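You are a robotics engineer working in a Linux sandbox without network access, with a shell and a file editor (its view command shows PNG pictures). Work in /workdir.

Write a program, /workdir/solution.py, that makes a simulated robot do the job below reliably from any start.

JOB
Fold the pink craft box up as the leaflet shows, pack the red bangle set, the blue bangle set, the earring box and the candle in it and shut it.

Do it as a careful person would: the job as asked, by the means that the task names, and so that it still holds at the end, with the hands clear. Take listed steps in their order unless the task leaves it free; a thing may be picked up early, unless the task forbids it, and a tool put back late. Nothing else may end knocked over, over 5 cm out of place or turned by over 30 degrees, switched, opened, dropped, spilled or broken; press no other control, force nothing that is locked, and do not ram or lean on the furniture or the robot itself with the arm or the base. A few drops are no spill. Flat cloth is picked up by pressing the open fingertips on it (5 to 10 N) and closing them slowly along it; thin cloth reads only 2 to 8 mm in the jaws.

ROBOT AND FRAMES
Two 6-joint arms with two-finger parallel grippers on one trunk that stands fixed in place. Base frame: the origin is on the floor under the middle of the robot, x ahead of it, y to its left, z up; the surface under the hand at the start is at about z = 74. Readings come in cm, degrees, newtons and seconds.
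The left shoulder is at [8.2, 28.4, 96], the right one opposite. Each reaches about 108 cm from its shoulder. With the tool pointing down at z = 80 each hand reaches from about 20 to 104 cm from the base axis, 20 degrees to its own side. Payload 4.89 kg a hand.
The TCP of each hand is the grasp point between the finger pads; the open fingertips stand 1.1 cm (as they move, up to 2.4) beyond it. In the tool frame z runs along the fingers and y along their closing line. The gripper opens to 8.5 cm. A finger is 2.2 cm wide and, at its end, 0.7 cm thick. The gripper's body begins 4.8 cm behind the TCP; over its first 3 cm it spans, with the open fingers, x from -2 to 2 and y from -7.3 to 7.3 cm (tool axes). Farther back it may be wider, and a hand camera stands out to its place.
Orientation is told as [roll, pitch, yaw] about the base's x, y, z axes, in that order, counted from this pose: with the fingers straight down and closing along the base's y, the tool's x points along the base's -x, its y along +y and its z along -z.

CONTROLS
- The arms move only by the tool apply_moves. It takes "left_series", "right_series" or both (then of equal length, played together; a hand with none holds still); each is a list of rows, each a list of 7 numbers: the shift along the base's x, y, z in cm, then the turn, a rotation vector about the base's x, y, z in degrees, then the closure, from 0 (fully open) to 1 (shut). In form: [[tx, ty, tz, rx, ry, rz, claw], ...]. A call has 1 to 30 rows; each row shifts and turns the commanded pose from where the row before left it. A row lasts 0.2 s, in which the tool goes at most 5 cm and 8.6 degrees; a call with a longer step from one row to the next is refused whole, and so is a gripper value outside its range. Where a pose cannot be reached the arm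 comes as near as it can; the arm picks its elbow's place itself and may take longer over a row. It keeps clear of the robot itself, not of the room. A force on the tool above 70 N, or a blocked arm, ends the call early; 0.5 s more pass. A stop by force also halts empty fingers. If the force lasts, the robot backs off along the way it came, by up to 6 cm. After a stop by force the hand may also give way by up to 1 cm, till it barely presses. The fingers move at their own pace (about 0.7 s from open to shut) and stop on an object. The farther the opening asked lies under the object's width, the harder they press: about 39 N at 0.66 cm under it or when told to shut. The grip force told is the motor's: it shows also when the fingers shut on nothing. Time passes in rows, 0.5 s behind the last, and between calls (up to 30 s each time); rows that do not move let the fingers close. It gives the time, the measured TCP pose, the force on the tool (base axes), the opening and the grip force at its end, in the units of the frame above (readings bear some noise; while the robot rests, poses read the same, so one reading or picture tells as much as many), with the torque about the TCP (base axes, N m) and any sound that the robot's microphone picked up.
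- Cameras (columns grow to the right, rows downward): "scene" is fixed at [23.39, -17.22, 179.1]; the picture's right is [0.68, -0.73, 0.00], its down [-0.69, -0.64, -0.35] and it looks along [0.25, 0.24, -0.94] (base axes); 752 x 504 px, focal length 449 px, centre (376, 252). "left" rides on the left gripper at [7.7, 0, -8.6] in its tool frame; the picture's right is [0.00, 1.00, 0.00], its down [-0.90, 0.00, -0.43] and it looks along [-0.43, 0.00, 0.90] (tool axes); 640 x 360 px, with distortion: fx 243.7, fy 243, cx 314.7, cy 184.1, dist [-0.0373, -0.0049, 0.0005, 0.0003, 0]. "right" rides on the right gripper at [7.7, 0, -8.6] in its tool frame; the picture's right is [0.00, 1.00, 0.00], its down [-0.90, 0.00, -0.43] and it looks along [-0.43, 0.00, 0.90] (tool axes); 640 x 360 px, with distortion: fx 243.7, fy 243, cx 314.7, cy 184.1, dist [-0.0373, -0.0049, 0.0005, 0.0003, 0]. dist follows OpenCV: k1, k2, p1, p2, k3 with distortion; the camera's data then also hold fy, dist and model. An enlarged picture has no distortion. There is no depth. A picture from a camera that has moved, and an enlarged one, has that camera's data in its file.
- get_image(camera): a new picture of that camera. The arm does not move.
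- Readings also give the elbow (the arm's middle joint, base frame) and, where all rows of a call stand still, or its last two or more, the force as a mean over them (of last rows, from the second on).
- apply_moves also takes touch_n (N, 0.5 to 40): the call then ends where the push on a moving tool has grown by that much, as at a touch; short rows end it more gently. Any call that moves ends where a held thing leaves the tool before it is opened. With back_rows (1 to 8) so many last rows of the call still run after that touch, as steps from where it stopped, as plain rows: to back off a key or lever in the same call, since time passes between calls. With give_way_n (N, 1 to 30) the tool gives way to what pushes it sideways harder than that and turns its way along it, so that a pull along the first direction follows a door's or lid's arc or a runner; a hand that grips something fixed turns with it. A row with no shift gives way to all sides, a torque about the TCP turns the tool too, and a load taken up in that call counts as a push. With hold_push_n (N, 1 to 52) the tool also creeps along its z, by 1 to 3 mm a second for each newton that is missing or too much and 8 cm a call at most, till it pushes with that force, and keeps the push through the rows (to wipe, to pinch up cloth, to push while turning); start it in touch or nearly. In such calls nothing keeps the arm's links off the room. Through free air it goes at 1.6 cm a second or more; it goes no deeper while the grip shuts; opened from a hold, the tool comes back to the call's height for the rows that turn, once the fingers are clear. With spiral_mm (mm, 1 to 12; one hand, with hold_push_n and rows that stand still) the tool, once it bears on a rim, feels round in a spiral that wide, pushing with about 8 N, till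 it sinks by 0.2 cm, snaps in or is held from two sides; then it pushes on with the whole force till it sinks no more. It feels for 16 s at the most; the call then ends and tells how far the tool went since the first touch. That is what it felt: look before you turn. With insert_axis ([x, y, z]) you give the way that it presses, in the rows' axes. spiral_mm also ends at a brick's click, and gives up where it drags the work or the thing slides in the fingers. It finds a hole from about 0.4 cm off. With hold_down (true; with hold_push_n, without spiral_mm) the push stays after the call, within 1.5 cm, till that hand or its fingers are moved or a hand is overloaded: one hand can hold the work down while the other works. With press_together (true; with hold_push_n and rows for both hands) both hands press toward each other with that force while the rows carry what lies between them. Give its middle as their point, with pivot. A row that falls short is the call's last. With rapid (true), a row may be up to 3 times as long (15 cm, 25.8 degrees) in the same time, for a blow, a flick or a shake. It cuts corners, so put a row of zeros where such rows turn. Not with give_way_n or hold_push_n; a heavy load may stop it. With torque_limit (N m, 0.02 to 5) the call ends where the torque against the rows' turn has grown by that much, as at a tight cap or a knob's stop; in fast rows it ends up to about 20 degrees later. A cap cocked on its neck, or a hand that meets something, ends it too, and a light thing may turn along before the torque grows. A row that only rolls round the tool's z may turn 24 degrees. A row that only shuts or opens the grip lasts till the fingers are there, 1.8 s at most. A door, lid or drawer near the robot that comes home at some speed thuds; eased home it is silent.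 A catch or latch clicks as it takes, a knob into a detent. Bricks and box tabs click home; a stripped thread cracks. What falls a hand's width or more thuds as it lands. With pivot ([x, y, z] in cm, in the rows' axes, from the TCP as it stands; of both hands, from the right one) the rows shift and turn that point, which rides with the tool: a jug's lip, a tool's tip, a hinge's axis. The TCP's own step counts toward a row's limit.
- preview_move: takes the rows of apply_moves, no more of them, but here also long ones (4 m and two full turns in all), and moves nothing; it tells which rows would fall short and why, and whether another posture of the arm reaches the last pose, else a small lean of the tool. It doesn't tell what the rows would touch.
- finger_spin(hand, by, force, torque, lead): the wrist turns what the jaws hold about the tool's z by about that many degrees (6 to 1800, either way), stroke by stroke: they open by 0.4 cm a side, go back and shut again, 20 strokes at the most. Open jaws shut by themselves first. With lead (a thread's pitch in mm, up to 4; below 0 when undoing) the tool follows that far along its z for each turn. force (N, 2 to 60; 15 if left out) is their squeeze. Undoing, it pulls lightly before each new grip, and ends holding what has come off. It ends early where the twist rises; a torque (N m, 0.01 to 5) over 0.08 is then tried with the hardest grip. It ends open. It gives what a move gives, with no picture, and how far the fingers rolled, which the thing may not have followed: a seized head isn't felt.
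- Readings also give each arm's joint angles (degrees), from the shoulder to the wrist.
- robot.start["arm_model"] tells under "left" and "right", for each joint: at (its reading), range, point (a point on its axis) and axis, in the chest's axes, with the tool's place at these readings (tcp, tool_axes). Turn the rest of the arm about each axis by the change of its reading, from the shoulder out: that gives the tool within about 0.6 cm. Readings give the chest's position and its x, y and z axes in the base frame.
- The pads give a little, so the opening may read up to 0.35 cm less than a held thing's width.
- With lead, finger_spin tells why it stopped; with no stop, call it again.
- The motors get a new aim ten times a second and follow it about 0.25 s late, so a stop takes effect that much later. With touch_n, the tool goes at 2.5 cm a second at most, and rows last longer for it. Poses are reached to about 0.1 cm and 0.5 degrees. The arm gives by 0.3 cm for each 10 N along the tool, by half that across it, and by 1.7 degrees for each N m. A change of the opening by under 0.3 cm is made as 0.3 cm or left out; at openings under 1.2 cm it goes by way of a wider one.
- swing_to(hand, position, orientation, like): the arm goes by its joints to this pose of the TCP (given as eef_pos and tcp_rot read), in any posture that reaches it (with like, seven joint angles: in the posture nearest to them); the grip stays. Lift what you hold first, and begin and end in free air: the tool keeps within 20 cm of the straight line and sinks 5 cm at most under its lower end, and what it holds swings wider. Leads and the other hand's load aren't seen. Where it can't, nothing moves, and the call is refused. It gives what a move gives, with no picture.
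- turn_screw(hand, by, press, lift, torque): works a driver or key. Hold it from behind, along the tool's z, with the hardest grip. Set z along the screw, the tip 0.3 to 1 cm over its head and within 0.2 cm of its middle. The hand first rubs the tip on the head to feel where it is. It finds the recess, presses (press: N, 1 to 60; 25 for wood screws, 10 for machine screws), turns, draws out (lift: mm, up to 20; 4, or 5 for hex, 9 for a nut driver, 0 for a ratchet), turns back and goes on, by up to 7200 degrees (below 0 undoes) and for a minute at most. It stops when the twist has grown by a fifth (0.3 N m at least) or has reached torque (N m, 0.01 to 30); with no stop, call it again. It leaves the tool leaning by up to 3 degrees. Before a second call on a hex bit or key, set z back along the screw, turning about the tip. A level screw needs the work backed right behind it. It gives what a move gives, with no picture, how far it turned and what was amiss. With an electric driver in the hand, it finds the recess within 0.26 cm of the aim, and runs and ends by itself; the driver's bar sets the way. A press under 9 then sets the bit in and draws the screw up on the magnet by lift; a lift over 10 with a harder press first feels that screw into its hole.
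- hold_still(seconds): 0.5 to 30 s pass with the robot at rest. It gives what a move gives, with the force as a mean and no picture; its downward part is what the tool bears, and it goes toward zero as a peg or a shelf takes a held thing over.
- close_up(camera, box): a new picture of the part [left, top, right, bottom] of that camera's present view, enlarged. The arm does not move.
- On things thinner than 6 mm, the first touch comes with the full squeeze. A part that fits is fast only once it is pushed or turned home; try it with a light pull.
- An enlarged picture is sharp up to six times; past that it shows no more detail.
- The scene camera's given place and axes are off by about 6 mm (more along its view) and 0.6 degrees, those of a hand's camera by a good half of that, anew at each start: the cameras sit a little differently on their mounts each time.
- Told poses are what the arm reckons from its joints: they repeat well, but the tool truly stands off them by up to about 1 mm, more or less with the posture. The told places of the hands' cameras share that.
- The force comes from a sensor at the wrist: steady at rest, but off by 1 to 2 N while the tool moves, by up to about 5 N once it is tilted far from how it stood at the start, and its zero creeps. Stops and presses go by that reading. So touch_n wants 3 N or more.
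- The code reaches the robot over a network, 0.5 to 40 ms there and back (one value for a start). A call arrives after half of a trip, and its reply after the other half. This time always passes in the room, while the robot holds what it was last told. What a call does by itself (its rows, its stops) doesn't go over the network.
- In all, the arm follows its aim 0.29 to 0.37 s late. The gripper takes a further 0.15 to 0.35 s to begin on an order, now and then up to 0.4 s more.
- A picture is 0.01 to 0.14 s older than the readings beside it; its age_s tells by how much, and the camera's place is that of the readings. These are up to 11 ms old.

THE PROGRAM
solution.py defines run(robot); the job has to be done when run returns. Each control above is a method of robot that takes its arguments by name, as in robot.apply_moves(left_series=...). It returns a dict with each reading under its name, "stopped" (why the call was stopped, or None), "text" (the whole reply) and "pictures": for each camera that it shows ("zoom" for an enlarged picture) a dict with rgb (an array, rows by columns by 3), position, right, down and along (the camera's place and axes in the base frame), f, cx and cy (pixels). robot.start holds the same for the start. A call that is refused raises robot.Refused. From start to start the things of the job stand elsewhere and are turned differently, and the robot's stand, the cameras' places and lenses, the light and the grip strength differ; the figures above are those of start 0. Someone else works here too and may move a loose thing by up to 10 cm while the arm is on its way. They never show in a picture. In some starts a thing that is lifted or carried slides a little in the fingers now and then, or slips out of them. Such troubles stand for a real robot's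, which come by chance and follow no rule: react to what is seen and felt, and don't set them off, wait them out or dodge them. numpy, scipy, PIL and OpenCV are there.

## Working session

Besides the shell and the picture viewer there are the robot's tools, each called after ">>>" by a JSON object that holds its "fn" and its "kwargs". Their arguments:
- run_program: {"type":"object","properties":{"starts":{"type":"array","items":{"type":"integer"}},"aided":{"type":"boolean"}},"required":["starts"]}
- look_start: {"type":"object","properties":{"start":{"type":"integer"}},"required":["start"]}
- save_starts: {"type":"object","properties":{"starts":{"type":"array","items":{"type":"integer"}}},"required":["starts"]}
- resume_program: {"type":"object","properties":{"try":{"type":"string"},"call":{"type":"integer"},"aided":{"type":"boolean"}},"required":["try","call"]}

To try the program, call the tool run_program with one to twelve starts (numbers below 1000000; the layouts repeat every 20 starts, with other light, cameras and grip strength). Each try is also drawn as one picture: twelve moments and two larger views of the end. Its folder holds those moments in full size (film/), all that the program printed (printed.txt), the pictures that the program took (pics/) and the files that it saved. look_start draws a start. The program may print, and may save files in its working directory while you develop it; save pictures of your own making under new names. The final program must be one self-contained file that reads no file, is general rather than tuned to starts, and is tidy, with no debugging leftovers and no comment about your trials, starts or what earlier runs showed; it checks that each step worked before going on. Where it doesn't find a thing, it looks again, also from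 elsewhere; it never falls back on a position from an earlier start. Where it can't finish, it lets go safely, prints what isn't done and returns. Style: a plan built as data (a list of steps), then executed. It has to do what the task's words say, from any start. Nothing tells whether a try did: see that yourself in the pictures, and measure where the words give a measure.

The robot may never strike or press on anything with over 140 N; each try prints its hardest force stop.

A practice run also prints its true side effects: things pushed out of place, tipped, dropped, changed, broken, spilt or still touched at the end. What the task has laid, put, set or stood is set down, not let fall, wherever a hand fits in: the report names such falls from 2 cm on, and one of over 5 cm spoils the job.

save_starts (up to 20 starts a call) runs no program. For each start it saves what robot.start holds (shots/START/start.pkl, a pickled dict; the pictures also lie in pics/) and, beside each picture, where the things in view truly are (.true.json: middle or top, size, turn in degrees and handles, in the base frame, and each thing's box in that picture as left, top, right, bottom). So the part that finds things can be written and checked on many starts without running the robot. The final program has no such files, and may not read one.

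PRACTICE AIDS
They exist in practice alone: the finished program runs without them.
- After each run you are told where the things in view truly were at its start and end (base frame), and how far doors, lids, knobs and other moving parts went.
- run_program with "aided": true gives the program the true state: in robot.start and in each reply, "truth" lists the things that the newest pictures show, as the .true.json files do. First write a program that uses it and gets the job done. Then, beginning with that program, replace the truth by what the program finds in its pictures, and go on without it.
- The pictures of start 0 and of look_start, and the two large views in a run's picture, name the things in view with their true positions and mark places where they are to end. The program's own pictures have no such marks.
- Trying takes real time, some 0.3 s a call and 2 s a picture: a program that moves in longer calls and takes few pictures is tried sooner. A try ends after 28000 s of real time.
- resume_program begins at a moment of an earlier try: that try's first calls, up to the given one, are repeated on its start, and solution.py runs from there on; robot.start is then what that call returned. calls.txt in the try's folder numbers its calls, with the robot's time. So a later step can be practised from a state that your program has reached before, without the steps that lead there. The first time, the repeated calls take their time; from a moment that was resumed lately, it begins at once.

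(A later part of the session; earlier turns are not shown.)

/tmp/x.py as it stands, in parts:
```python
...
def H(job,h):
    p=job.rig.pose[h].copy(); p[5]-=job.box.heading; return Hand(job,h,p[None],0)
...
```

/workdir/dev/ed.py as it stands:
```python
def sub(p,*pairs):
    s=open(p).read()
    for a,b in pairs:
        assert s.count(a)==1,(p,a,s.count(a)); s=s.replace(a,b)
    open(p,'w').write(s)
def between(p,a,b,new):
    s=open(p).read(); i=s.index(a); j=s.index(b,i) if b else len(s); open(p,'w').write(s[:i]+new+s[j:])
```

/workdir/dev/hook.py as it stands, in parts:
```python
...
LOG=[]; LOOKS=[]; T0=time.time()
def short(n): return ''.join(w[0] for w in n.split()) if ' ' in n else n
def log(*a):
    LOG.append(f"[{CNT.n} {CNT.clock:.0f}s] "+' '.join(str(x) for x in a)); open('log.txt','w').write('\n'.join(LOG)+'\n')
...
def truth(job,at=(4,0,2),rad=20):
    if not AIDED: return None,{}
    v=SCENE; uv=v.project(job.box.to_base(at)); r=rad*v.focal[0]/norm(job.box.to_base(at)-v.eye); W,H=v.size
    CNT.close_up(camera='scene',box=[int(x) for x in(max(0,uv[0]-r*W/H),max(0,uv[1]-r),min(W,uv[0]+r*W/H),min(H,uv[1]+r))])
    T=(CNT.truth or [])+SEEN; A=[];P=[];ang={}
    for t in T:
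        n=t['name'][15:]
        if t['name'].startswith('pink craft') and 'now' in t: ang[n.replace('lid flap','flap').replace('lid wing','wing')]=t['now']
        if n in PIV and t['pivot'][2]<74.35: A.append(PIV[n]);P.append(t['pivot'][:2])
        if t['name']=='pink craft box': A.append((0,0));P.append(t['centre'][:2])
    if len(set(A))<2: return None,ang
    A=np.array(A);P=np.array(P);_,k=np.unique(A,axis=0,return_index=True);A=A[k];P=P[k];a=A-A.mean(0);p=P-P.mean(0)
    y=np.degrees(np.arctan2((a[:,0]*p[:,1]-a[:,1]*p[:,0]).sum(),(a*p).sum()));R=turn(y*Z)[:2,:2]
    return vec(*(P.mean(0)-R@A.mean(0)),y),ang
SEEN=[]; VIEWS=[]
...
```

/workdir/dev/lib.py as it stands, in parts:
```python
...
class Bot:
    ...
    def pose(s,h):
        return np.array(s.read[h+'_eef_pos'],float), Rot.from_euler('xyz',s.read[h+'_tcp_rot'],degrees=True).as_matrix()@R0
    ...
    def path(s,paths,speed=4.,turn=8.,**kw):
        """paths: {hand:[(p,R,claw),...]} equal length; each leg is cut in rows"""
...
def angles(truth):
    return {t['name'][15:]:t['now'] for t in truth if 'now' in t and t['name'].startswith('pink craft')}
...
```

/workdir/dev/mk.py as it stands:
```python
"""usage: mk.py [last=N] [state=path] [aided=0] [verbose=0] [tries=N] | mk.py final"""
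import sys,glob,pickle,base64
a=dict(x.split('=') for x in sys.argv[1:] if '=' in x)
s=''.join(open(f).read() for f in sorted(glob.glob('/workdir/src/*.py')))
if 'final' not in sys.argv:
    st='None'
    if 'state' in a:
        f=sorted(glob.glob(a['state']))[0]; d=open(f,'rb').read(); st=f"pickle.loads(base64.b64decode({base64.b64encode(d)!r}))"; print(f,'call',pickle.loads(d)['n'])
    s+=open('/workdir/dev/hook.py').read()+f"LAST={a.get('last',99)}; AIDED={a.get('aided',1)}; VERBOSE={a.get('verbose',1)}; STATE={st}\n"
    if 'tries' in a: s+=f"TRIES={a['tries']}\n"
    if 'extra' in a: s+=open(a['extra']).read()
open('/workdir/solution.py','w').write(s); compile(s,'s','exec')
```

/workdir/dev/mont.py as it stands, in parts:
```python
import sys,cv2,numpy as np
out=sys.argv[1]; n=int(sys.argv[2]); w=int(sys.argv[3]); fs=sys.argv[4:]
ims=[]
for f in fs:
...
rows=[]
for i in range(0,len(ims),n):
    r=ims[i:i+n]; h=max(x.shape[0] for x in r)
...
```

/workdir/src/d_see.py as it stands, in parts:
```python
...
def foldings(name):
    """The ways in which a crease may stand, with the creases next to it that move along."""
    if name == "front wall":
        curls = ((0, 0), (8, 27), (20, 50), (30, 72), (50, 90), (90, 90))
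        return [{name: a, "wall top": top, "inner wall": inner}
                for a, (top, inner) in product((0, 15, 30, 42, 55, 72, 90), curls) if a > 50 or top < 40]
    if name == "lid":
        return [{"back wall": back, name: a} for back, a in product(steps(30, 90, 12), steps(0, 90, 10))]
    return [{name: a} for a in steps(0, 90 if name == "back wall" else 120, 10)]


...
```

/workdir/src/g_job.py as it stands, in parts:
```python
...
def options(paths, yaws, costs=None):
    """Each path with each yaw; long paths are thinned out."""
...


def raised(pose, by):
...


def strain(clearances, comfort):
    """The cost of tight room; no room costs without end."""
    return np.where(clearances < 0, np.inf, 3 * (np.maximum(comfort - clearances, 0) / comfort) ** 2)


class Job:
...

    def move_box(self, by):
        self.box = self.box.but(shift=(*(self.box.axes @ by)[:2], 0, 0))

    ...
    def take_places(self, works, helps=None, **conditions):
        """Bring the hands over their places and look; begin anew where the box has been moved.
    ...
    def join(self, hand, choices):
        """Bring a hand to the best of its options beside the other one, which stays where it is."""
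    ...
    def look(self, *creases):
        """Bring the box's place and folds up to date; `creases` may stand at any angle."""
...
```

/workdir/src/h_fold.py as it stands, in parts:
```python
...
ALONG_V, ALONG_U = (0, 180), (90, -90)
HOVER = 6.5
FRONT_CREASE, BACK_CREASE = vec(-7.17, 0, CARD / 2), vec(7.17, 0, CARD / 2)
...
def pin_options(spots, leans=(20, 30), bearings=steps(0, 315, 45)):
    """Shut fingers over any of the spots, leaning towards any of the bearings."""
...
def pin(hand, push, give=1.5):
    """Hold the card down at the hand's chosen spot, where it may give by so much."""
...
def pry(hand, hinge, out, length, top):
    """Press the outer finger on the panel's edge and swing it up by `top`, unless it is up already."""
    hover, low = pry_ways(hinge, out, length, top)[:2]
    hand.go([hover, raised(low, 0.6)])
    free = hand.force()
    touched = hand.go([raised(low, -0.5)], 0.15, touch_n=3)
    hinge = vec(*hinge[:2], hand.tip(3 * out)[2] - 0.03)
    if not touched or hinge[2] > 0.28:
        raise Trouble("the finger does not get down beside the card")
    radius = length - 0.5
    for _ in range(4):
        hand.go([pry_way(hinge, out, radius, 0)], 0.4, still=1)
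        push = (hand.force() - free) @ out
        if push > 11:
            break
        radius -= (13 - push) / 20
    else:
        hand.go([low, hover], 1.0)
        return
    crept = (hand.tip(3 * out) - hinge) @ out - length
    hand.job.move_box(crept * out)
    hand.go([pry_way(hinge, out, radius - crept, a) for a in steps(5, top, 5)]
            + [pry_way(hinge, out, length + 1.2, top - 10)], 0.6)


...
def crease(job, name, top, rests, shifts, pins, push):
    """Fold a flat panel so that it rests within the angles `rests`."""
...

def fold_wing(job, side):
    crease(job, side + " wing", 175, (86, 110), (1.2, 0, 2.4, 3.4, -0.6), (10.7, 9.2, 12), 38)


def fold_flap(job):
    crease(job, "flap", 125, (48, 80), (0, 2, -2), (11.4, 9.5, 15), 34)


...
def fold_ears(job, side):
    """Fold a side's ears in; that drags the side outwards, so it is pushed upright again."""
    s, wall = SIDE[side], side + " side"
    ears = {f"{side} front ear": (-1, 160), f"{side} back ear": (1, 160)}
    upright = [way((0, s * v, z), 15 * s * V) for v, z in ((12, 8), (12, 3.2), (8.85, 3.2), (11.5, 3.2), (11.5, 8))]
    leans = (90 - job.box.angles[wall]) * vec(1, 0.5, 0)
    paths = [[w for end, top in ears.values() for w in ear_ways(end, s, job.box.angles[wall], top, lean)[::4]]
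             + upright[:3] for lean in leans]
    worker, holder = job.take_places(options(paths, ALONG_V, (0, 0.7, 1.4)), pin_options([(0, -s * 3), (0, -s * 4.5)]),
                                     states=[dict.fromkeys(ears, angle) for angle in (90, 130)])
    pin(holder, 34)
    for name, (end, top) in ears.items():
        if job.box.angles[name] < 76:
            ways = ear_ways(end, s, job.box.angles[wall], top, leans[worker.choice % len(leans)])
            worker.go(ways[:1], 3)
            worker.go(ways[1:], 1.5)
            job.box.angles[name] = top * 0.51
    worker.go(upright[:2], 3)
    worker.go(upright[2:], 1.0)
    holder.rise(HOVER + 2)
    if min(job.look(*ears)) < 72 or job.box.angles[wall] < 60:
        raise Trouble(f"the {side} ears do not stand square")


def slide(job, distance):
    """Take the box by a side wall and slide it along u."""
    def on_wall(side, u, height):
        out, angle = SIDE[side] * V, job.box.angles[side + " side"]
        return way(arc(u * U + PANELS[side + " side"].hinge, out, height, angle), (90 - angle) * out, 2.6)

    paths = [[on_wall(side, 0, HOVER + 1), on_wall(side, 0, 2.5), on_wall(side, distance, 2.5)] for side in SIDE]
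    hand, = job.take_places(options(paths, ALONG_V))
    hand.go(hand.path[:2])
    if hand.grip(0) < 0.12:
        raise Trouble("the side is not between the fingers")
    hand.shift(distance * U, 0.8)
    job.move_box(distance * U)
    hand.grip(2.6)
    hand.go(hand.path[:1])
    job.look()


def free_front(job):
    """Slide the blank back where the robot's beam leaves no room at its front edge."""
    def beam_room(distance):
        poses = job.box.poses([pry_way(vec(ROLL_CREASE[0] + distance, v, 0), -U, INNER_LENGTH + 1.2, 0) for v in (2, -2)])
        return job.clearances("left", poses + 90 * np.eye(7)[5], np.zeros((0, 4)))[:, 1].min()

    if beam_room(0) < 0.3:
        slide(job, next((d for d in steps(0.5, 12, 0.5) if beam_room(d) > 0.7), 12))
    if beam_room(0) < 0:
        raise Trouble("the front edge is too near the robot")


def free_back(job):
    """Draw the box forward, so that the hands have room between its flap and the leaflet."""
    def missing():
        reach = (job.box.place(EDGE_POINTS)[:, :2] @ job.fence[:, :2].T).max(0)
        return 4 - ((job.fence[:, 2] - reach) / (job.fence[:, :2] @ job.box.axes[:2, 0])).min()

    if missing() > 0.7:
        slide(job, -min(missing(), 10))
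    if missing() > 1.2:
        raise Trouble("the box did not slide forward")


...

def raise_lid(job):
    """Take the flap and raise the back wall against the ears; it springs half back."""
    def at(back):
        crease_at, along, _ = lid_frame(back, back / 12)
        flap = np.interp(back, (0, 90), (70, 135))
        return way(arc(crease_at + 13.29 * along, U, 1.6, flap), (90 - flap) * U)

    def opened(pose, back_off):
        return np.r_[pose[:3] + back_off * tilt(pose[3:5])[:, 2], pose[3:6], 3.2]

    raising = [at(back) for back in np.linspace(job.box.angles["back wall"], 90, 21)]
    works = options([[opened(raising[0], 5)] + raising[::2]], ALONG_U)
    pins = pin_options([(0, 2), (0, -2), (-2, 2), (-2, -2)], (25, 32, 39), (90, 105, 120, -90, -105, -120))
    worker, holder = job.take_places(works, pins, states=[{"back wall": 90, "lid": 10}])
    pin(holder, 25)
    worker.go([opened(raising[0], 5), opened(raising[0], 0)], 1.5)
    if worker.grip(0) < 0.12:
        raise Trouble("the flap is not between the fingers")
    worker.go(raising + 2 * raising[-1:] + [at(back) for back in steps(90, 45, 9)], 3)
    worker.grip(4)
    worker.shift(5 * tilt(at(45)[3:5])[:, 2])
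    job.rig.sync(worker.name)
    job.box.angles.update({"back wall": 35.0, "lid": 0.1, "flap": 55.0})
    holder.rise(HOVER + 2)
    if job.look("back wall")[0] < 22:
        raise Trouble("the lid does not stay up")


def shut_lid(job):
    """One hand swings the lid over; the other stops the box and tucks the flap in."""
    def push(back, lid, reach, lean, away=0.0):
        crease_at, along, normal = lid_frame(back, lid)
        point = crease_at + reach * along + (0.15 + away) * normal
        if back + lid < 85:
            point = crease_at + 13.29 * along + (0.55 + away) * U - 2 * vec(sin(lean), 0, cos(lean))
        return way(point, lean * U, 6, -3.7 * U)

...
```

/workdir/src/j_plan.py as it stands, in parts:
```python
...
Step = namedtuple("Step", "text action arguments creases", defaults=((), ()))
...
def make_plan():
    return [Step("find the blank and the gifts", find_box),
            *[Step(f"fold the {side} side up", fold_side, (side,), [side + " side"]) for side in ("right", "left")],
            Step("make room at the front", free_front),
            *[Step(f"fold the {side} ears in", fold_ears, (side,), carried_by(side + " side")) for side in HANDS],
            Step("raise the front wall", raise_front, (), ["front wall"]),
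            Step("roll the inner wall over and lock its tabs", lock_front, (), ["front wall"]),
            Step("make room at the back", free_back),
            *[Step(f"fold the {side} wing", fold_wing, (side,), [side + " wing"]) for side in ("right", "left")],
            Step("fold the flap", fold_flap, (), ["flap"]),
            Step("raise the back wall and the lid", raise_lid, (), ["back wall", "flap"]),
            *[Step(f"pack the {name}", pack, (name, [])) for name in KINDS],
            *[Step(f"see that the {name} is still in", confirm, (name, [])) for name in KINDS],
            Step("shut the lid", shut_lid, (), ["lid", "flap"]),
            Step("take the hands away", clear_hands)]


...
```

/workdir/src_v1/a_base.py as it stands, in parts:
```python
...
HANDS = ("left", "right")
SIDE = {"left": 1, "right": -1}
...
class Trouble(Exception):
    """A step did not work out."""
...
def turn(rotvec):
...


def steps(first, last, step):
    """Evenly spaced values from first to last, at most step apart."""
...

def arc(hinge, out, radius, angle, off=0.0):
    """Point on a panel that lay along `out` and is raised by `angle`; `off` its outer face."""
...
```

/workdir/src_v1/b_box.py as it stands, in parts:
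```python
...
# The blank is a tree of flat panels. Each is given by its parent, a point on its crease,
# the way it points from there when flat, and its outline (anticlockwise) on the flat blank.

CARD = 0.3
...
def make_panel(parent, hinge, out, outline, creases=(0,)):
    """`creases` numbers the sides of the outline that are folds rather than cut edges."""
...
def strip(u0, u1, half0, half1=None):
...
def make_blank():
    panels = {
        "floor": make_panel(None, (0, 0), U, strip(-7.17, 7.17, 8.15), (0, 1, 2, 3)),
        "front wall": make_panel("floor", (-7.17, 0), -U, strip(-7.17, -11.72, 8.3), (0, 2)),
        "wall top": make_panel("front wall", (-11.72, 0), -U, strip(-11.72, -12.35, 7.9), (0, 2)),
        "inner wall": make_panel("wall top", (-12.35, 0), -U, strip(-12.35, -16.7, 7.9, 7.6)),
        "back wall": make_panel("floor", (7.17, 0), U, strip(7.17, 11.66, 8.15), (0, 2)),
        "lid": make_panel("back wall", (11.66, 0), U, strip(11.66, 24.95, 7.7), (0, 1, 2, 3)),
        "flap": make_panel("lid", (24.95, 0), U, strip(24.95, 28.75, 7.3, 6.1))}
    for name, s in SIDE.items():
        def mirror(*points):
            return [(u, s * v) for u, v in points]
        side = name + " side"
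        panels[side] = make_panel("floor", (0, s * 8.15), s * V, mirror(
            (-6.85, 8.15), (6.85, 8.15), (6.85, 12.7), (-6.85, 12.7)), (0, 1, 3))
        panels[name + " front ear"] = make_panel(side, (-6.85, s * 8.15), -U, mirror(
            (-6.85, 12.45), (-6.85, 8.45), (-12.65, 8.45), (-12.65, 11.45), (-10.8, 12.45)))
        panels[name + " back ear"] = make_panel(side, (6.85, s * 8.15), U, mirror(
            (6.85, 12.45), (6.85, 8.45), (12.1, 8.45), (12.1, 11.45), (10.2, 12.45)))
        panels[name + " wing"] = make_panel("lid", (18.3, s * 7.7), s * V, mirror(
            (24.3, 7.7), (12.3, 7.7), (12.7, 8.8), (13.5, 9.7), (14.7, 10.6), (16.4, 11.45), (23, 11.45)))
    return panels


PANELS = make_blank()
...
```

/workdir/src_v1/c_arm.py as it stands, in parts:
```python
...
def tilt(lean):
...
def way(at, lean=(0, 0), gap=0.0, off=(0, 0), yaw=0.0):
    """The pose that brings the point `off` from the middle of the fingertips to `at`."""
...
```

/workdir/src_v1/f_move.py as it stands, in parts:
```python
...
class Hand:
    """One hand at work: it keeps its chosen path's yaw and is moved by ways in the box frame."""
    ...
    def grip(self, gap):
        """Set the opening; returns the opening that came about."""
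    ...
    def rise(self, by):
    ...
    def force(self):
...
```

View /tmp/m.png

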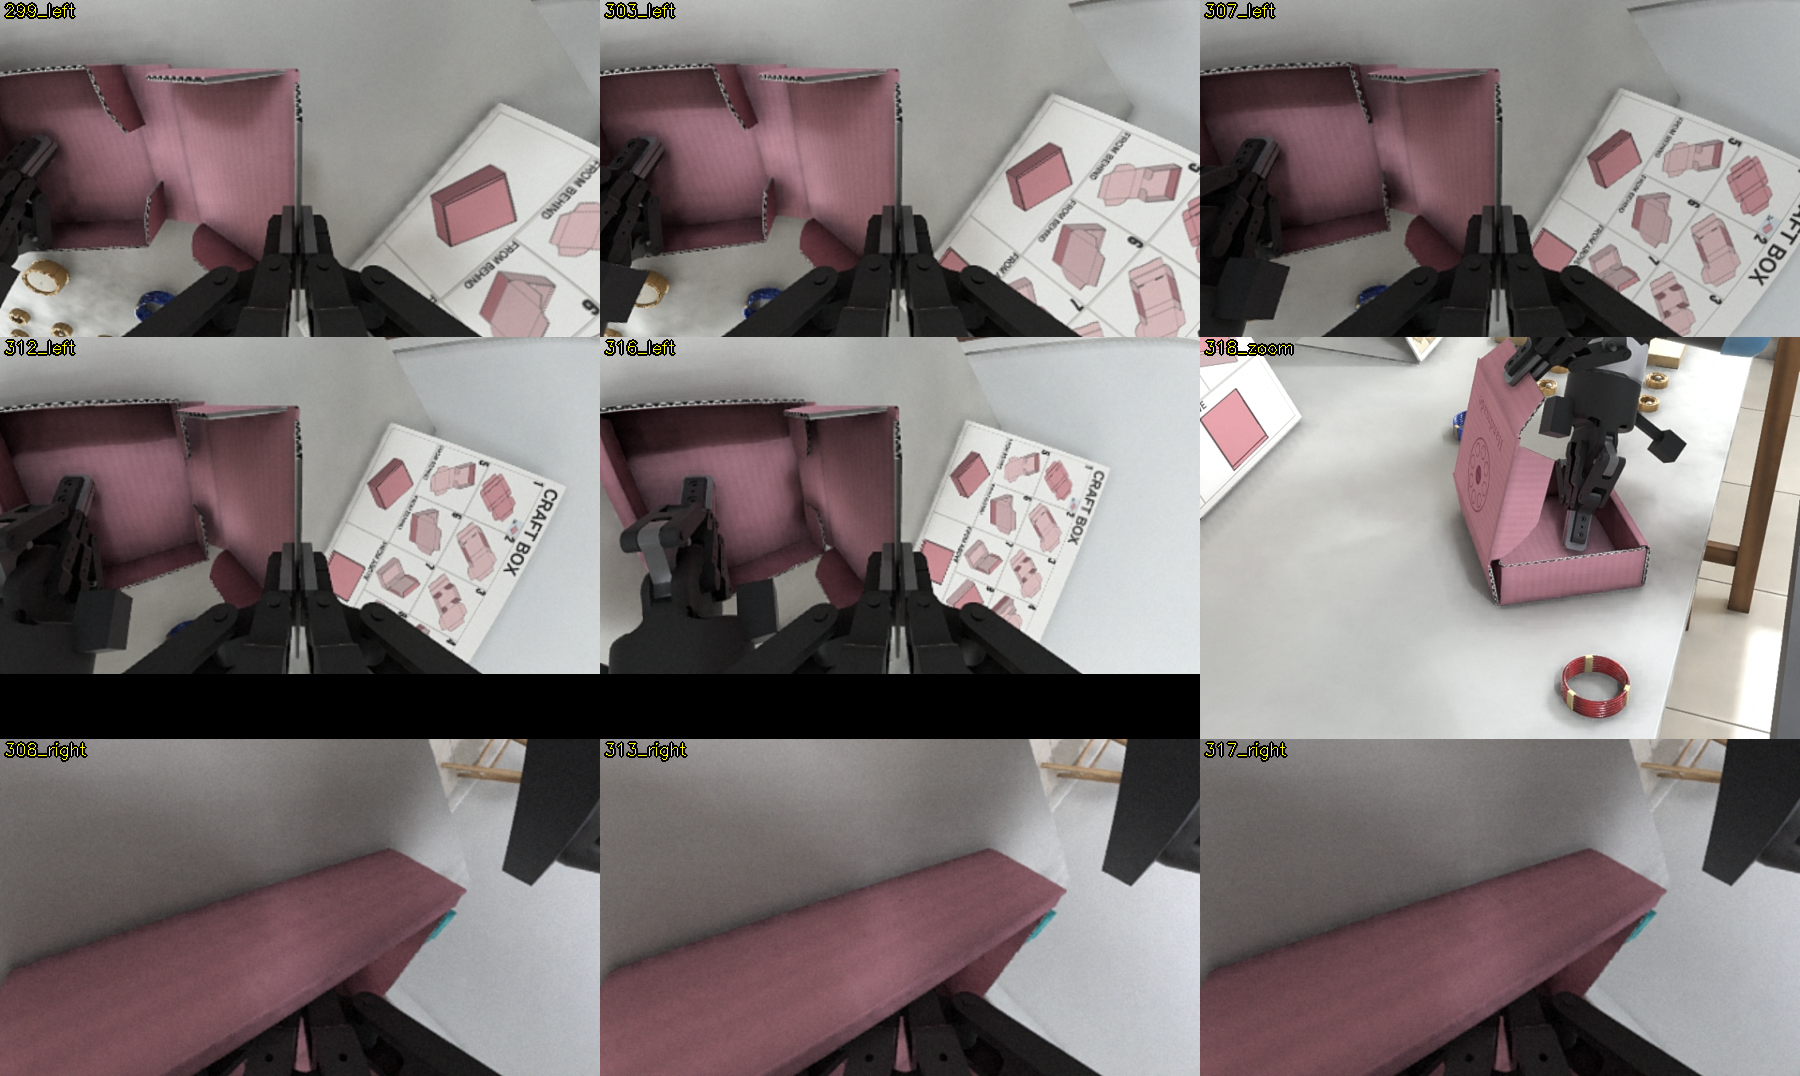

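```bash
cd /workdir; cp -r src src_v2; cat dev/ed.py; cat dev/fake.py | head -120; cat dev/fk.sh
```

```text
def sub(p,*pairs):
    s=open(p).read()
    for a,b in pairs:
        assert s.count(a)==1,(p,a,s.count(a)); s=s.replace(a,b)
    open(p,'w').write(s)
def between(p,a,b,new):
    s=open(p).read(); i=s.index(a); j=s.index(b,i) if b else len(s); open(p,'w').write(s[:i]+new+s[j:])
"""dry run of the planning with a fake robot: perfect box knowledge"""
import pickle,sys,time,json,glob
exec(''.join(open(f).read() for f in sorted(glob.glob('src/*.py'))))
np.set_printoptions(precision=1,suppress=True,linewidth=200)
def truths(i):
    T=[]
    for f in glob.glob(f'shots/{i}/pics/*.true.json'):
        d=json.load(open(f)); T+=d if isinstance(d,list) else d['things']
    return T
class Fake:
    class Refused(Exception): pass
    def __init__(s,i):
        s.start=pickle.load(open(f'shots/{i}/start.pkl','rb')); s.r={k:v for k,v in s.start.items() if k!='pictures'}; s.t=0; s.calls=0; s.minroom=99
    def apply_moves(s,**kw):
        r=s.r; r['stopped']=None; r['text']='heard: click, click'; s.calls+=1
        for h in HANDS:
            rows=kw.get(h+'_series')
            if not rows: continue
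            assert 1<=len(rows)<=30
            R=Rotation.from_euler('xyz',r[h+'_tcp_rot'],degrees=True); p=vec(*r[h+'_eef_pos'])
            for row in rows:
                assert norm(vec(*row[:3]))<=5 and norm(vec(*row[3:6]))<=8.6,row
                p=p+row[:3]; R=Rotation.from_rotvec(row[3:6],degrees=True)*R; n=len(rows)
                lim=74+(0.1 if 5<OPEN*(1-row[6])<7 and not JOB.rig.carrier else 1.0 if JOB.rig.carrier else .3)
                if 'touch_n' in kw and p[2]-tip_length(max(OPEN*(1-row[6]),5*bool(JOB.rig.carrier)))-.25*(5<OPEN*(1-row[6])<7)<lim: r['stopped']='as was asked'; break
            r[h+'_eef_pos']=p; r[h+'_tcp_rot']=R.as_euler('xyz',degrees=True); r[h+'_gripper_width']=max(OPEN*(1-row[6]),s.thick)
            r[h+'_force']=[0,0,kw.get('hold_push_n',0)]
        s.t+=.2*n+.5
        return dict(r)
    thick=.3
    def hold_still(s,seconds): return s.r
def look(self,*c): return [self.box.angles[n] for n in c]
Job.look=look
def pry(hand,hinge,out,length,top): hand.go(pry_ways(hinge,out,length,top)); hand.rig.robot.t+=8
def sight(job,name,views,near,reach):
    job.rig.robot.thick=KINDS[name].length if name in job.gifts else .3; return job.gifts.get(name) or Gift(KINDS[name],*near,job.box.heading+90,74.3)
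def slippage(*a): return 0*U
Job.views=lambda s,c=0:[]
_choose=Job.choose; _park=Job.park
def park(s,h,a=0): NOTE.append('PARK'+str(a)); _park(s,h,a)
Job.park=park
def choose(self,works,helps=None,**kw):
    t=time.process_time(); plan=_choose(self,works,helps,**kw)
    P=[self.box.poses(c.paths[k]) for (h,_,k),c in zip(plan,(works,helps))]
    cl=[self.clearances(h,p,self.box.balls(),not kw.get('gripping')).min(0) for (h,_,k),p in zip(plan,P) for p[:,5] in [p[:,5]-p[0,5]+_[5]]]
    ap=room(arm_balls(plan[0][0],P[0]),arm_balls(plan[1][0],P[1])).min() if helps else 99
    NOTE.append(' '.join(f"{h[0]} {c.paths[k,0,[0,1,3,4,5]]}" for (h,_,k),c in zip(plan,(works,helps)))+f' cl {np.min(cl,0).clip(-9,9)} ap {ap:.1f} {time.process_time()-t:.1f}s')
    TIGHT.append(min((np.min(cl,0)/COMFORT[:5]).min(),ap/3)); return plan
Job.choose=choose
_join=Job.join
def join(self,hand,c):
    h=_join(self,hand,c); p=self.rig.pose[hand][None]; ap=room(arm_balls(hand,p),self.rig.balls(OTHER[hand]))[0]; NOTE.append(f'JOIN {hand[0]} {c.paths[h.choice,0,[1,3,4,5]]} ap {ap:.1f}'); TIGHT.append(ap/3 if 'J' not in sys.argv[1] else 0); return h
Job.join=join
for i in [int(x) for x in sys.argv[2:]] or range(20):
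    rb=Fake(i); JOB=job=Job(rb); T=truths(i); b=[t for t in T if t['name']=='pink craft box'][0]; job.box=Box(*b['centre'][:2],b['yaw']+90,74.)
    for t in T:
        n=t['name']
        if n=='bangle set': n=('red ' if job.box.from_base(vec(*t['centre']))[1]>0 else 'blue ')+n
        if n in KINDS: job.gifts[n]=Gift(KINDS[n],*t['centre'][:2],t['yaw'],74)
    job.set_fence(); NOTE=[]; TIGHT=[]
    for h in HANDS: job.park(h)
    for k,st in enumerate(make_plan()):
        if k==0 or k>7 and 'J' in sys.argv[1]: continue
        NOTE=[]; TIGHT=[1]; t0=rb.t
        try: st.action(job,*st.arguments)
        except Trouble as e: print(i,'FAIL',st.text,e,NOTE); [let_go(job,h) for h in HANDS]; continue
        if sys.argv[1]=='v' or min(TIGHT)<.35 or 'PARK10' in NOTE: print(i,st.text,f'{rb.t-t0:.0f}s',*NOTE)
    print(i,'total',round(rb.t),rb.calls)
cd /workdir
export OMP_NUM_THREADS=1 OPENBLAS_NUM_THREADS=1
(python dev/fake.py q 0 1 2 3 4 5 6 7 8 9 > /tmp/f1.txt 2>&1 &) ; python dev/fake.py q 10 11 12 13 14 15 16 17 18 19 > /tmp/f2.txt 2>&1
while pgrep -f fake.py >/dev/null; do sleep 2; done
cat /tmp/f1.txt /tmp/f2.txt | grep -v total | grep -v 'make room.*PARK' | cut -c1-220
```

```bash
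cd /workdir; cat > /tmp/e.py <<'EOF'
exec(open('dev/ed.py').read())
sub('src/b_box.py',('make_panel(None, (0, 0), U, strip(-7.17','make_panel(None, (7.17, 0), -U, strip(-7.17'),
 ("# the way it points from there when flat, and its outline (anticlockwise) on the flat blank.\n",
  "# the way it points from there when flat, and its outline on the flat blank. The floor's angle\n# tells how far the box is tipped over its back crease.\n"))
sub('src/d_see.py',('''    return [{name: a} for a in steps(0, 90 if name == "back wall" else 120, 10)]''',
'''    if name == "floor":
        return [{name: a * tipped, "back wall": a} for a, tipped in product(steps(0, 56, 8), (0, 1))]
    return [{name: a} for a in steps(0, 120, 10)]'''))
between('src/h_fold.py','def slide(job','def free_front','''def move_box(job, distance, tip=0.0):
    """Take the box by a side wall, slide it along u and rock it till its floor stands at `tip`."""
    first = job.box.angles["floor"]

    def on_wall(side, share):
        out, wall, floor = SIDE[side] * V, job.box.angles[side + " side"], first + (tip - first) * share
        point = arc(PANELS[side + " side"].hinge - BACK_CREASE, out, 2.5, wall) @ turn(floor * V).T
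        return way(point + BACK_CREASE + share * distance * U, (90 - wall) * out + (floor - (first + tip) / 2) * U, 2.6)

    paths = [[drawn_back(on_wall(side, 0), 5.5), *[on_wall(side, share) for share in steps(0, 1, 0.125)],
              drawn_back(on_wall(side, 1), 5.5)] for side in SIDE]
    hand, = job.take_places(options(paths, ALONG_V))
    hand.go(hand.path[:2])
    if hand.grip(0) < 0.12:
        raise Trouble("the side is not between the fingers")
    hand.go(hand.path[2:-1] * (1, 1, 1, 1, 1, 1, 0), 0.8)
    job.nudge_box(distance * U)
    job.box.angles["floor"] = tip
    hand.grip(2.6)
    hand.go(hand.path[-1:])
    if abs(job.look("floor")[0] - tip) > 10:
        raise Trouble("the box does not rest as it should")


''')
sub('src/h_fold.py',('slide(job, next(','move_box(job, next('),('slide(job, -min(','move_box(job, -min('),('hand.job.move_box(crept','hand.job.nudge_box(crept'))
sub('src/g_job.py',('def move_box(self','def nudge_box(self'),('def strain(','''def drawn_back(pose, by):
    """The pose moved back along the fingers."""
    return pose + np.r_[by * tilt(pose[3:5])[:, 2], 0, 0, 0, 0]


def strain('''))
between('src/h_fold.py','def raise_lid','def shut_lid','''def fold_back(job):
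    """With the lid held down, roll the box onto its back wall. It springs half back and stays tipped."""
    def at(floor, away=0.0):
        return way(arc(BACK_CREASE, -U, 14.49 + away, floor, -2.15), np.interp(floor, (0, 90), (-5, -15)) * U, 6, -3 * U)

    first = job.box.angles["floor"]
    rolling = [at(floor, -0.55) for floor in steps(first, 92, 4)]
    returning = [at(floor, np.interp(floor, (40, 55, 90), (2, -0.2, -0.4))) for floor in steps(88, 40, 4)]
    works = options([[raised(at(first, 1), 5), at(first, 1)] + rolling[::3] + rolling[-1:]], ALONG_U)
    worker, holder = job.take_places(works, pin_options([(19, 0), (21, 0), (17, 0)], (20, 30, 38)),
                                     states=[{"floor": a, "back wall": a} for a in (45, 90)])
    pin(holder, 36)
    worker.go([raised(at(first, 1), 5), at(first, 1)])
    worker.go(rolling[:1], 0.3, still=1)
    worker.go(rolling[1:], 1.0, still=3)
    worker.go(returning + [raised(returning[-1], 4)], 1.5)
    job.box.angles.update({"floor": 42.0, "back wall": 42.0})
    holder.rise(HOVER + 2)
    job.look("floor")
    if job.box.angles["back wall"] < 32:
        raise Trouble("the back wall does not stay up")


def lay_lid_down(job):
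    if job.box.angles["back wall"] - job.box.angles["floor"] > 12:
        move_box(job, 0, job.box.angles["back wall"])


def set_upright(job):
    if job.box.angles["floor"] > 10:
        move_box(job, 0)
    job.locked["floor"] = 0.0


''')
sub('src/h_fold.py',('''def fold_wing(job, side):
''','''def fold_wing(job, side):
    lay_lid_down(job)
'''),('''def fold_flap(job):
''','''def fold_flap(job):
    lay_lid_down(job)
'''))
between('src/j_plan.py','            *[Step(f"fold the {side} wing"','            *[Step(f"pack the','''            Step("fold the back wall", fold_back, (), ["floor"]),
            *[Step(f"fold the {side} wing", fold_wing, (side,), ["floor", side + " wing"]) for side in ("right", "left")],
            Step("fold the flap", fold_flap, (), ["floor", "flap"]),
            Step("set the box on its floor", set_upright, (), ["floor"]),
''')
sub('dev/hook.py',("T=(CNT.truth or [])+SEEN;","T=SEEN+(CNT.truth or []);"))
EOF
python /tmp/e.py; cat > dev/e15.py <<'EOF'
exec_names=('back wall','lid','flap','left side','right side','left back ear','right back ear','left wing','right wing')
def TT(job,tag):
    ang={}; SEEN.clear()
    for cam in ('left','right'):
        for t in CNT.get_image(camera=cam).get('truth') or []:
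            if 'now' in t: ang[t['name'][15:].replace('lid flap','flap').replace('lid wing','wing')]=t['now']
    tp,a=truth(job); ang.update(a)
    log(' T',tag,' '.join(f"{short(n)}={ang[n]:.1f}" for n in exec_names if n in ang),tp,*[f"{h[0]} F{H(job,h).force()}" for h in HANDS])
_go=Hand.go
def go(self,ways,speed=2.0,still=0,**o):
    if len(ways)>20 and LOG and not DONE:
        DONE.append(1)
        for k in range(0,len(ways),4):
            r=_go(self,ways[k:k+4],speed,2,**o); TT(self.job,k)
        return r
    return _go(self,ways,speed,still,**o)
DONE=[]; Hand.go=go
EOF
cat dev/xlib.py dev/e15.py > /tmp/x.py; python dev/mk.py state='runs/040_start6/state9_158*' extra=/tmp/x.py verbose=1 last=9 tries=1
```

```text
runs/040_start6/state9_158.pkl call 158
```

>>> {"fn": "resume_program", "kwargs": {"try": "040_start6", "call": 158, "aided": true}}

```text
start 6: the program ran to its end; ended at 317 s after 39 calls; force stops 0; side effects: none; picture: runs/042_start6/film.png
truly, at the start (base frame, cm): pink craft box middle [42.7, 1.1, 74.1], turned -58.0 degrees; bangle set middle [30.5, 17.1, 74.9], turned 176.0 degrees; pink craft box inside top [42.8, 1.2, 74.3], turned -58.0 degrees; bangle set middle [54.0, -20.2, 74.9], turned -69.0 degrees; earring box middle [32.8, 27.9, 74.9], turned -161.0 degrees; candle middle [39.4, -20.7, 74.9], turned -65.0 degrees; pearl coil middle [55.6, -33.4, 74.5], turned 170.0 degrees; pearl coil middle [49.0, -33.4, 74.5], turned 40.0 degrees; pink craft box right side middle [48.2, -7.8, 74.1], turned to 0.0 degrees (shut 90.0, open 0.0); pink craft box right front ear middle [39.9, -12.8, 74.1], turned to -0.0 degrees (shut 90.0, open 0.0); pearl coil middle [42.4, -33.4, 74.5], turned 110.0 degrees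; pink craft box right back ear middle [56.1, -2.8, 74.1], turned to 0.0 degrees (shut 90.0, open 0.0); pearl coil middle [55.6, -40.0, 74.5], turned -80.0 degrees; pink craft box lid flap middle [65.5, 15.2, 74.1], turned to 0.0 degrees (shut 90.0, open 0.0); pearl coil middle [49.0, -40.0, 74.5], turned -150.0 degrees; pink craft box left lid wing middle [53.6, 18.9, 74.1], turned to 0.0 degrees (shut 90.0, open 0.0)
truly, at the end (base frame, cm): pink craft box middle [40.8, -0.6, 78.4], turned -58.0 degrees; bangle set middle [30.5, 17.1, 74.9], turned 176.0 degrees; pink craft box inside top [41.0, -0.5, 78.4], turned -58.0 degrees; bangle set middle [54.0, -20.2, 74.9], turned -69.0 degrees; earring box middle [32.8, 27.9, 74.9], turned -161.0 degrees; candle middle [39.4, -20.7, 74.9], turned -65.0 degrees; pink craft box wall top middle [38.5, -2.1, 86.2], turned to 78.4 degrees (shut 90.0, open 0.0); pink craft box front wall middle [37.1, -2.9, 84.5], turned to 89.5 degrees (shut 90.0, open 0.0); pink craft box inner wall middle [37.6, -2.6, 84.2], turned to 100.5 degrees (shut 90.0, open 0.0); pink craft box left front ear middle [34.5, 1.8, 84.3], turned to 89.6 degrees (shut 90.0, open 0.0); pink craft box lid middle [55.2, 8.3, 74.2], turned to -0.0 degrees (shut 90.0, open 0.0); pink craft box lid flap middle [62.4, 12.7, 74.2], turned to 0.3 degrees (shut 90.0, open 0.0); pink craft box left lid wing middle [50.6, 16.4, 74.2], turned to 0.4 degrees (shut 90.0, open 0.0); pink craft box right lid wing middle [60.4, 0.4, 74.2], turned to 0.3 degrees (shut 90.0, open 0.0); pink craft box left side middle [37.7, 7.1, 80.2], turned to 88.7 degrees (shut 90.0, open 0.0); pink craft box right side middle [46.3, -6.9, 80.2], turned to 88.5 degrees (shut 90.0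, open 0.0)
truly, parts that move: pink craft box right side turns from 90 (shut) to 0 (open) degrees: 0 at the start, 0 to 137.7 on the way, 88.5 at the end; pink craft box right front ear turns from 90 (shut) to 0 (open) degrees: -0 at the start, -6.3 to 126.5 on the way, 89.6 at the end; pink craft box right back ear turns from 90 (shut) to 0 (open) degrees: 0 at the start, -6.2 to 127.3 on the way, 76.7 at the end; pink craft box lid flap turns from 90 (shut) to 0 (open) degrees: 0 at the start, 0 to 0.3 on the way, 0.3 at the end; pink craft box left lid wing turns from 90 (shut) to 0 (open) degrees: 0 at the start, 0 to 0.4 on the way, 0.4 at the end; pink craft box left back ear turns from 90 (shut) to 0 (open) degrees: 0 at the start, -11.1 to 130.8 on the way, 83.7 at the end; pink craft box left side turns from 90 (shut) to 0 (open) degrees: 0 at the start, 0 to 140 on the way, 88.7 at the end; pink craft box back wall turns from 90 (shut) to 0 (open) degrees: -0 at the start, -0.7 to 90.6 on the way, 36.5 at the end
The box is folded, packed and shut.
```

```bash
cd /workdir; cat runs/042_start6/log.txt | cut -c1-230; p=runs/042_start6/pics; python dev/mont.py /tmp/m.png 3 560 $(ls $p/*zoom.png | tail -9)
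```

```text
[159 282s] STEP 9 fold the back wall real 388
[159 282s]  plan r [-5.49  0.    9.41 -5.    0.   90.    6.  ] l [ 22.18   0.     8.8   30.     0.   -90.     0.  ] 1.5s
[160 286s]    mv l 7 [22.19 -0.03  8.72] F [-0.45  0.04  0.5 ] w 0.0 16.4
[161 289s]    mv r 14 [-5.53  0.04  9.38] F [ 0.48 -0.18 -0.2 ] w 6.03 0.2
[164 289s]  look [] [39.45 -1.41 31.75] err [ 0.14 -0.   -0.15] fw=90/89 wt=90/92 iw=90/87 ls=90/91 lfe=90/90 lbe=81 rs=90/91 rfe=90/90 rbe=77
[165 292s]    mv l 6 [22.18 -0.07  3.3 ] F [-0.83 -0.19  1.1 ] w 0.0 16.5
[166 294s]    mv l 6 [22.2  -0.08  2.33] F [-7.26  6.14 34.  ] w 0.0 16.3
[167 295s]    mv r 4 [-5.51  0.03  4.43] F [-0.09  0.05  0.2 ] w 6.03 0.1
[168 297s]    mv r 7 [-4.24  0.04  4.35] F [-7.48  1.22  2.  ] w 6.21 3.7
[169 299s]    mv r 8 [-3.19  0.02  8.25] F [-8.07 -0.3   1.9 ] w 6.23 5.0
[172 299s]  T 0 lid=3.9 flap=0.2 ls=90.9 rs=90.2 lw=0.2 rw=0.2 [39.65 -1.29 31.49] l F[-6.75  5.24 37.  ] r F[-8.07 -0.3   1.9 ]
[173 302s]    mv r 6 [-1.24  0.02 11.78] F [-11.41  -0.58   5.5 ] w 6.35 6.9
[176 302s]  T 4 lid=8.3 flap=0.2 ls=89.8 rs=88.9 lw=0.3 rw=0.2 [39.79 -1.25 31.6 ] l F[-6.18  5.59 36.5 ] r F[-11.41  -0.58   5.5 ]
[177 304s]    mv r 6 [ 1.93  0.04 14.47] F [-4.39  0.13  4.7 ] w 6.21 3.3
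[180 304s]  T 8 lid=0.0 flap=0.3 ls=88.7 rs=88.5 lw=0.4 rw=0.3 [40.02 -1.07 31.5 ] l F[-6.44  5.75 37.  ] r F[-4.39  0.13  4.7 ]
[181 306s]    mv r 6 [ 5.45  0.05 16.32] F [-3.13 -0.3   6.5 ] w 6.15 2.6
[184 306s]  T 12 bw=63.0 lid=-0.0 flap=0.3 ls=88.7 rs=88.5 lw=0.4 rw=0.3 [40.16 -0.98 31.5 ] l F[-6.05  5.62 37.1 ] r F[-3.13 -0.3   6.5 ]
[185 308s]    mv r 6 [ 9.27  0.   16.91] F [-1.03  0.05  4.  ] w 6.21 1.1
[188 308s]  T 16 bw=81.1 lid=-0.0 flap=0.3 ls=88.7 rs=88.5 lw=0.4 rw=0.3 [40.51 -0.82 31.61] l F[-6.39  5.25 37.  ] r F[-1.03  0.05  4.  ]
[189 310s]    mv r 5 [12.15  0.03 16.74] F [-1.23 -0.65  4.1 ] w 6.23 0.9
[192 310s]  T 20 bw=90.6 lid=2.9 flap=0.3 ls=88.7 rs=88.5 lw=0.4 rw=0.3 [40.95 -0.56 31.64] l F[-6.09  5.18 37.1 ] r F[-1.23 -0.65  4.1 ]
[193 314s]    mv r 16 [-1.45  0.03 18.68] F [-0.36 -0.01  0.1 ] w 6.03 0.1
[194 316s]    mv l 4 [22.17 -0.02  9.58] F [-0.72 -0.02  0.6 ] w 0.0 16.6
[197 316s]  look ['floor'] [39.42 -1.47 31.8 ] err [ 0.55  0.01 -0.26] floor=38 fw=90/90 wt=90/78 iw=90/100 bw=37 ls=90/89 lfe=90/90 lbe=84 rs=90/88 rfe=90 rbe=83
[197 316s] END real 452
```

View /tmp/m.png

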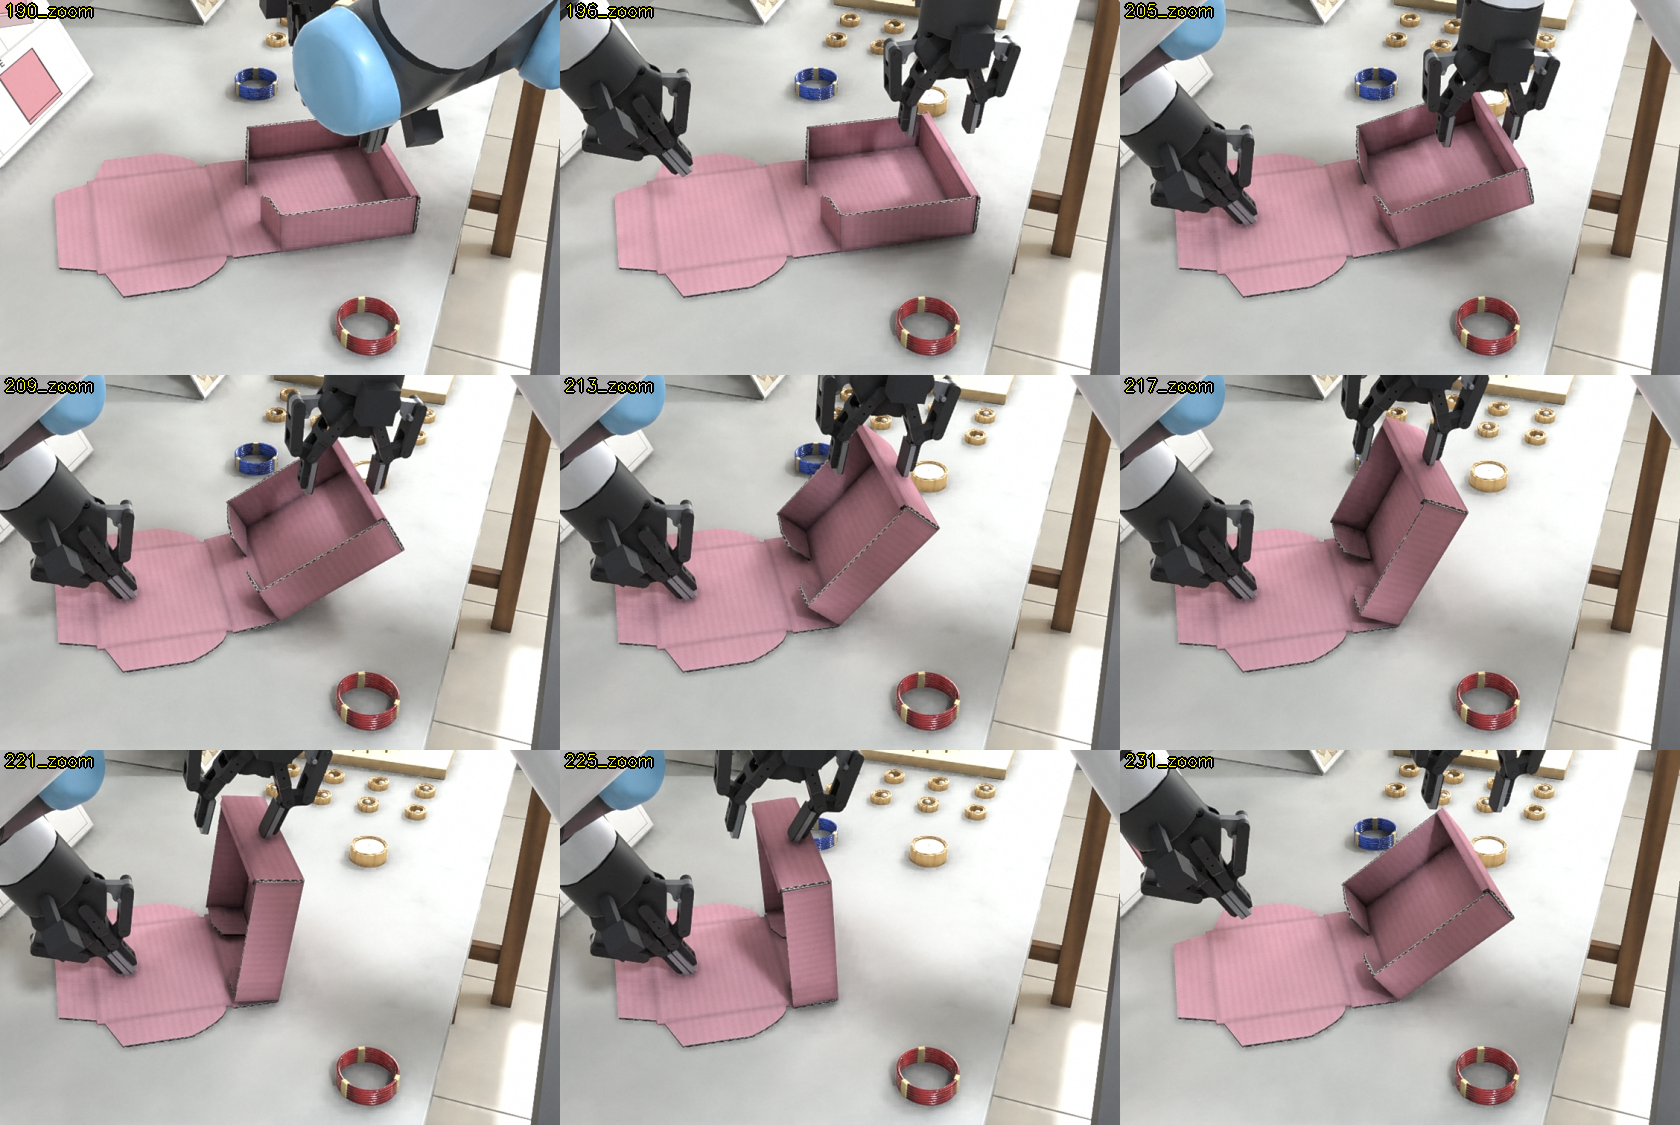

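```bash
cd /workdir; for d in runs/040_start*; do echo $d; awk '/STEP 5/{f=1} /STEP 6/{f=0} f&&/look/{l=$0} END{print l}' $d/log.txt | sed 's/.*\] //;s/^/  ears: /'; awk '/STEP 8/{f=1} /STEP 12/{f=0} f&&/look/{print}' $d/log.txt | grep -o "[lr]be=[0-9]*/[0-9]*\|[lr]s=90/[0-9]*\|wt=90/[0-9]*" | sort -u | tr '\n' ' '; grep "look \['bw'\]" $d/log.txt | grep -o "wt=[0-9/]*"; done; awk '/STEP 4/{f=1} /STEP 5/{f=0} f' runs/040_start6/log.txt | cut -c1-200
```

```text
runs/040_start0
  ears: ls=74/73 lfe=83/83 lbe=83/84 rs=74/74 rfe=84/83 rbe=83/83
lbe=78/79 lbe=79/79 lbe=80/79 lbe=81/79 lbe=82/79 ls=90/91 ls=90/92 rbe=77/78 rbe=78/78 rbe=79/78 rbe=80/78 rbe=83/78 rbe=85/78 rs=90/91 rs=90/92 wt=90/93 wt=90/83
runs/040_start1
  ears: ls=73/73 lfe=84/84 lbe=83/83 rs=70/70 rfe=83/83 rbe=83/82
lbe=77/80 lbe=79/80 lbe=80/80 lbe=81/80 lbe=82/80 lbe=83/80 ls=90/91 rbe=77/77 rbe=78/77 rbe=79/77 rbe=80/77 rs=90/91 wt=90/93 wt=90/95 wt=90/83
runs/040_start10
  ears: ls=74/74 lfe=84/84 lbe=83/84 rs=74/74 rfe=84/83 rbe=82/83
lbe=80/81 lbe=81/81 lbe=82/81 ls=90/91 rbe=81/81 rbe=82/81 rs=90/91 wt=90/93 wt=90/90
runs/040_start2
  ears: ls=72/73 lfe=83/82 lbe=84/83 rs=73/73 rfe=84/83 rbe=83/83
lbe=80/81 lbe=81/81 lbe=82/81 ls=90/89 rbe=81/81 rbe=81/82 rbe=82/81 rbe=86/81 rbe=87/81 rs=90/89 wt=90/90 wt=90/89
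runs/040_start4
  ears: ls=74/74 lfe=82/83 lbe=83/84 rs=67/68 rfe=81/83 rbe=83/82
lbe=81/83 lbe=84/83 lbe=85/83 ls=90/91 rbe=79/80 rbe=80/80 rbe=81/80 rbe=82/80 rs=90/91 wt=90/93 wt=90/88
runs/040_start6
  ears: ls=73/74 lfe=83/83 lbe=83/84 rs=70/70 rfe=83/83 rbe=81/83
lbe=79/81 lbe=81/81 lbe=82/81 lbe=83/81 ls=90/91 rbe=76/77 rbe=77/77 rbe=78/77 rs=90/90 rs=90/91 wt=90/92 wt=90/82
runs/040_start7
  ears: ls=72/73 lfe=82/82 lbe=82/82 rs=73/73 rfe=83/83 rbe=83/83
lbe=80/82 lbe=82/82 ls=90/89 rbe=80/83 rbe=82/83 rbe=83/83 rbe=88/83 rbe=89/83 rs=90/89 wt=90/88 wt=90/88
runs/040_start9
  ears: ls=74/74 lfe=83/84 lbe=83/84 rs=73/73 rfe=83/83 rbe=83/83
lbe=80/82 lbe=81/81 lbe=82/82 lbe=83/82 ls=90/91 rbe=80/80 rbe=81/80 rbe=82/80 rbe=83/80 rs=90/91 wt=90/93 wt=90/89
[59 104s] STEP 4 fold the left ears in real 173
[59 104s]  plan l [-10.82  11.77   8.83   0.    17.94   0.     0.  ] r [ -0.    -3.81   8.78  -0.   -20.    90.     0.  ] 0.2s
[60 106s]    mv l 4 [-10.77  11.76   8.85] F [ 0.57  0.35 -0.4 ] w 0.0 16.6
[61 107s]    mv r 3 [ 0.05 -3.85  8.83] F [-0.84  0.17  0.8 ] w 0.0 19.2
[64 107s]  look [] [42.75  0.98 31.75] err [ 0.17 -0.01 -0.07] ls=71/73 rs=72/72
[65 109s]    mv r 6 [-0.05 -3.73  3.27] F [-1.03  0.05  0.7 ] w 0.0 18.2
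[66 111s]    mv r 6 [-0.05 -3.77  2.75] F [-9.73  2.14 35.9 ] w 0.0 13.2
[67 112s]    mv l 1 [-10.92  11.78   8.71] F [-0.12  0.19  0.1 ] w 0.0 16.8
[68 119s]    mv l 30 [-5.29  5.3   5.02] F [ 0.09 -0.05  0.4 ] w 0.0 16.8
[69 121s]    mv l 8 [-9.76  5.99 10.29] F [ 0.02  0.22 -0.1 ] w 0.0 16.8
[70 124s]    mv l 8 [10.79 11.79  8.79] F [0.38 0.23 0.  ] w 0.0 16.9
[71 130s]    mv l 30 [5.18 5.29 5.07] F [-0.08  0.64  0.4 ] w 0.0 17.2
[72 132s]    mv l 8 [ 9.58  5.95 10.32] F [ 0.09  0.53 -0.1 ] w 0.0 17.2
[73 135s]    mv l 6 [ 0.02 12.52  5.61] F [-0.01  0.36  0.3 ] w 0.0 16.5
[74 138s]    mv l 12 [-0.   12.1  10.34] F [0.3  0.29 0.  ] w 0.0 17.1
[75 140s]    mv r 4 [-0.1  -3.73 10.  ] F [-0.88 -0.28  0.3 ] w 0.0 18.7
[78 140s]  look ['lfe', 'lbe'] [42.88  1.03 31.85] err [0.14 0.   0.07] ls=73/74 lfe=84/83 lbe=84/84 rs=72/72
```

```bash
cd /workdir; python - <<'EOF'
exec(open('dev/ed.py').read())
sub('src/h_fold.py',('back ear": (1, 160)}','back ear": (1, 174)}'))
EOF
python dev/mk.py state='runs/040_start6/state4_59*' verbose=1 last=13 tries=2
```

```text
runs/040_start6/state4_59.pkl call 59
```

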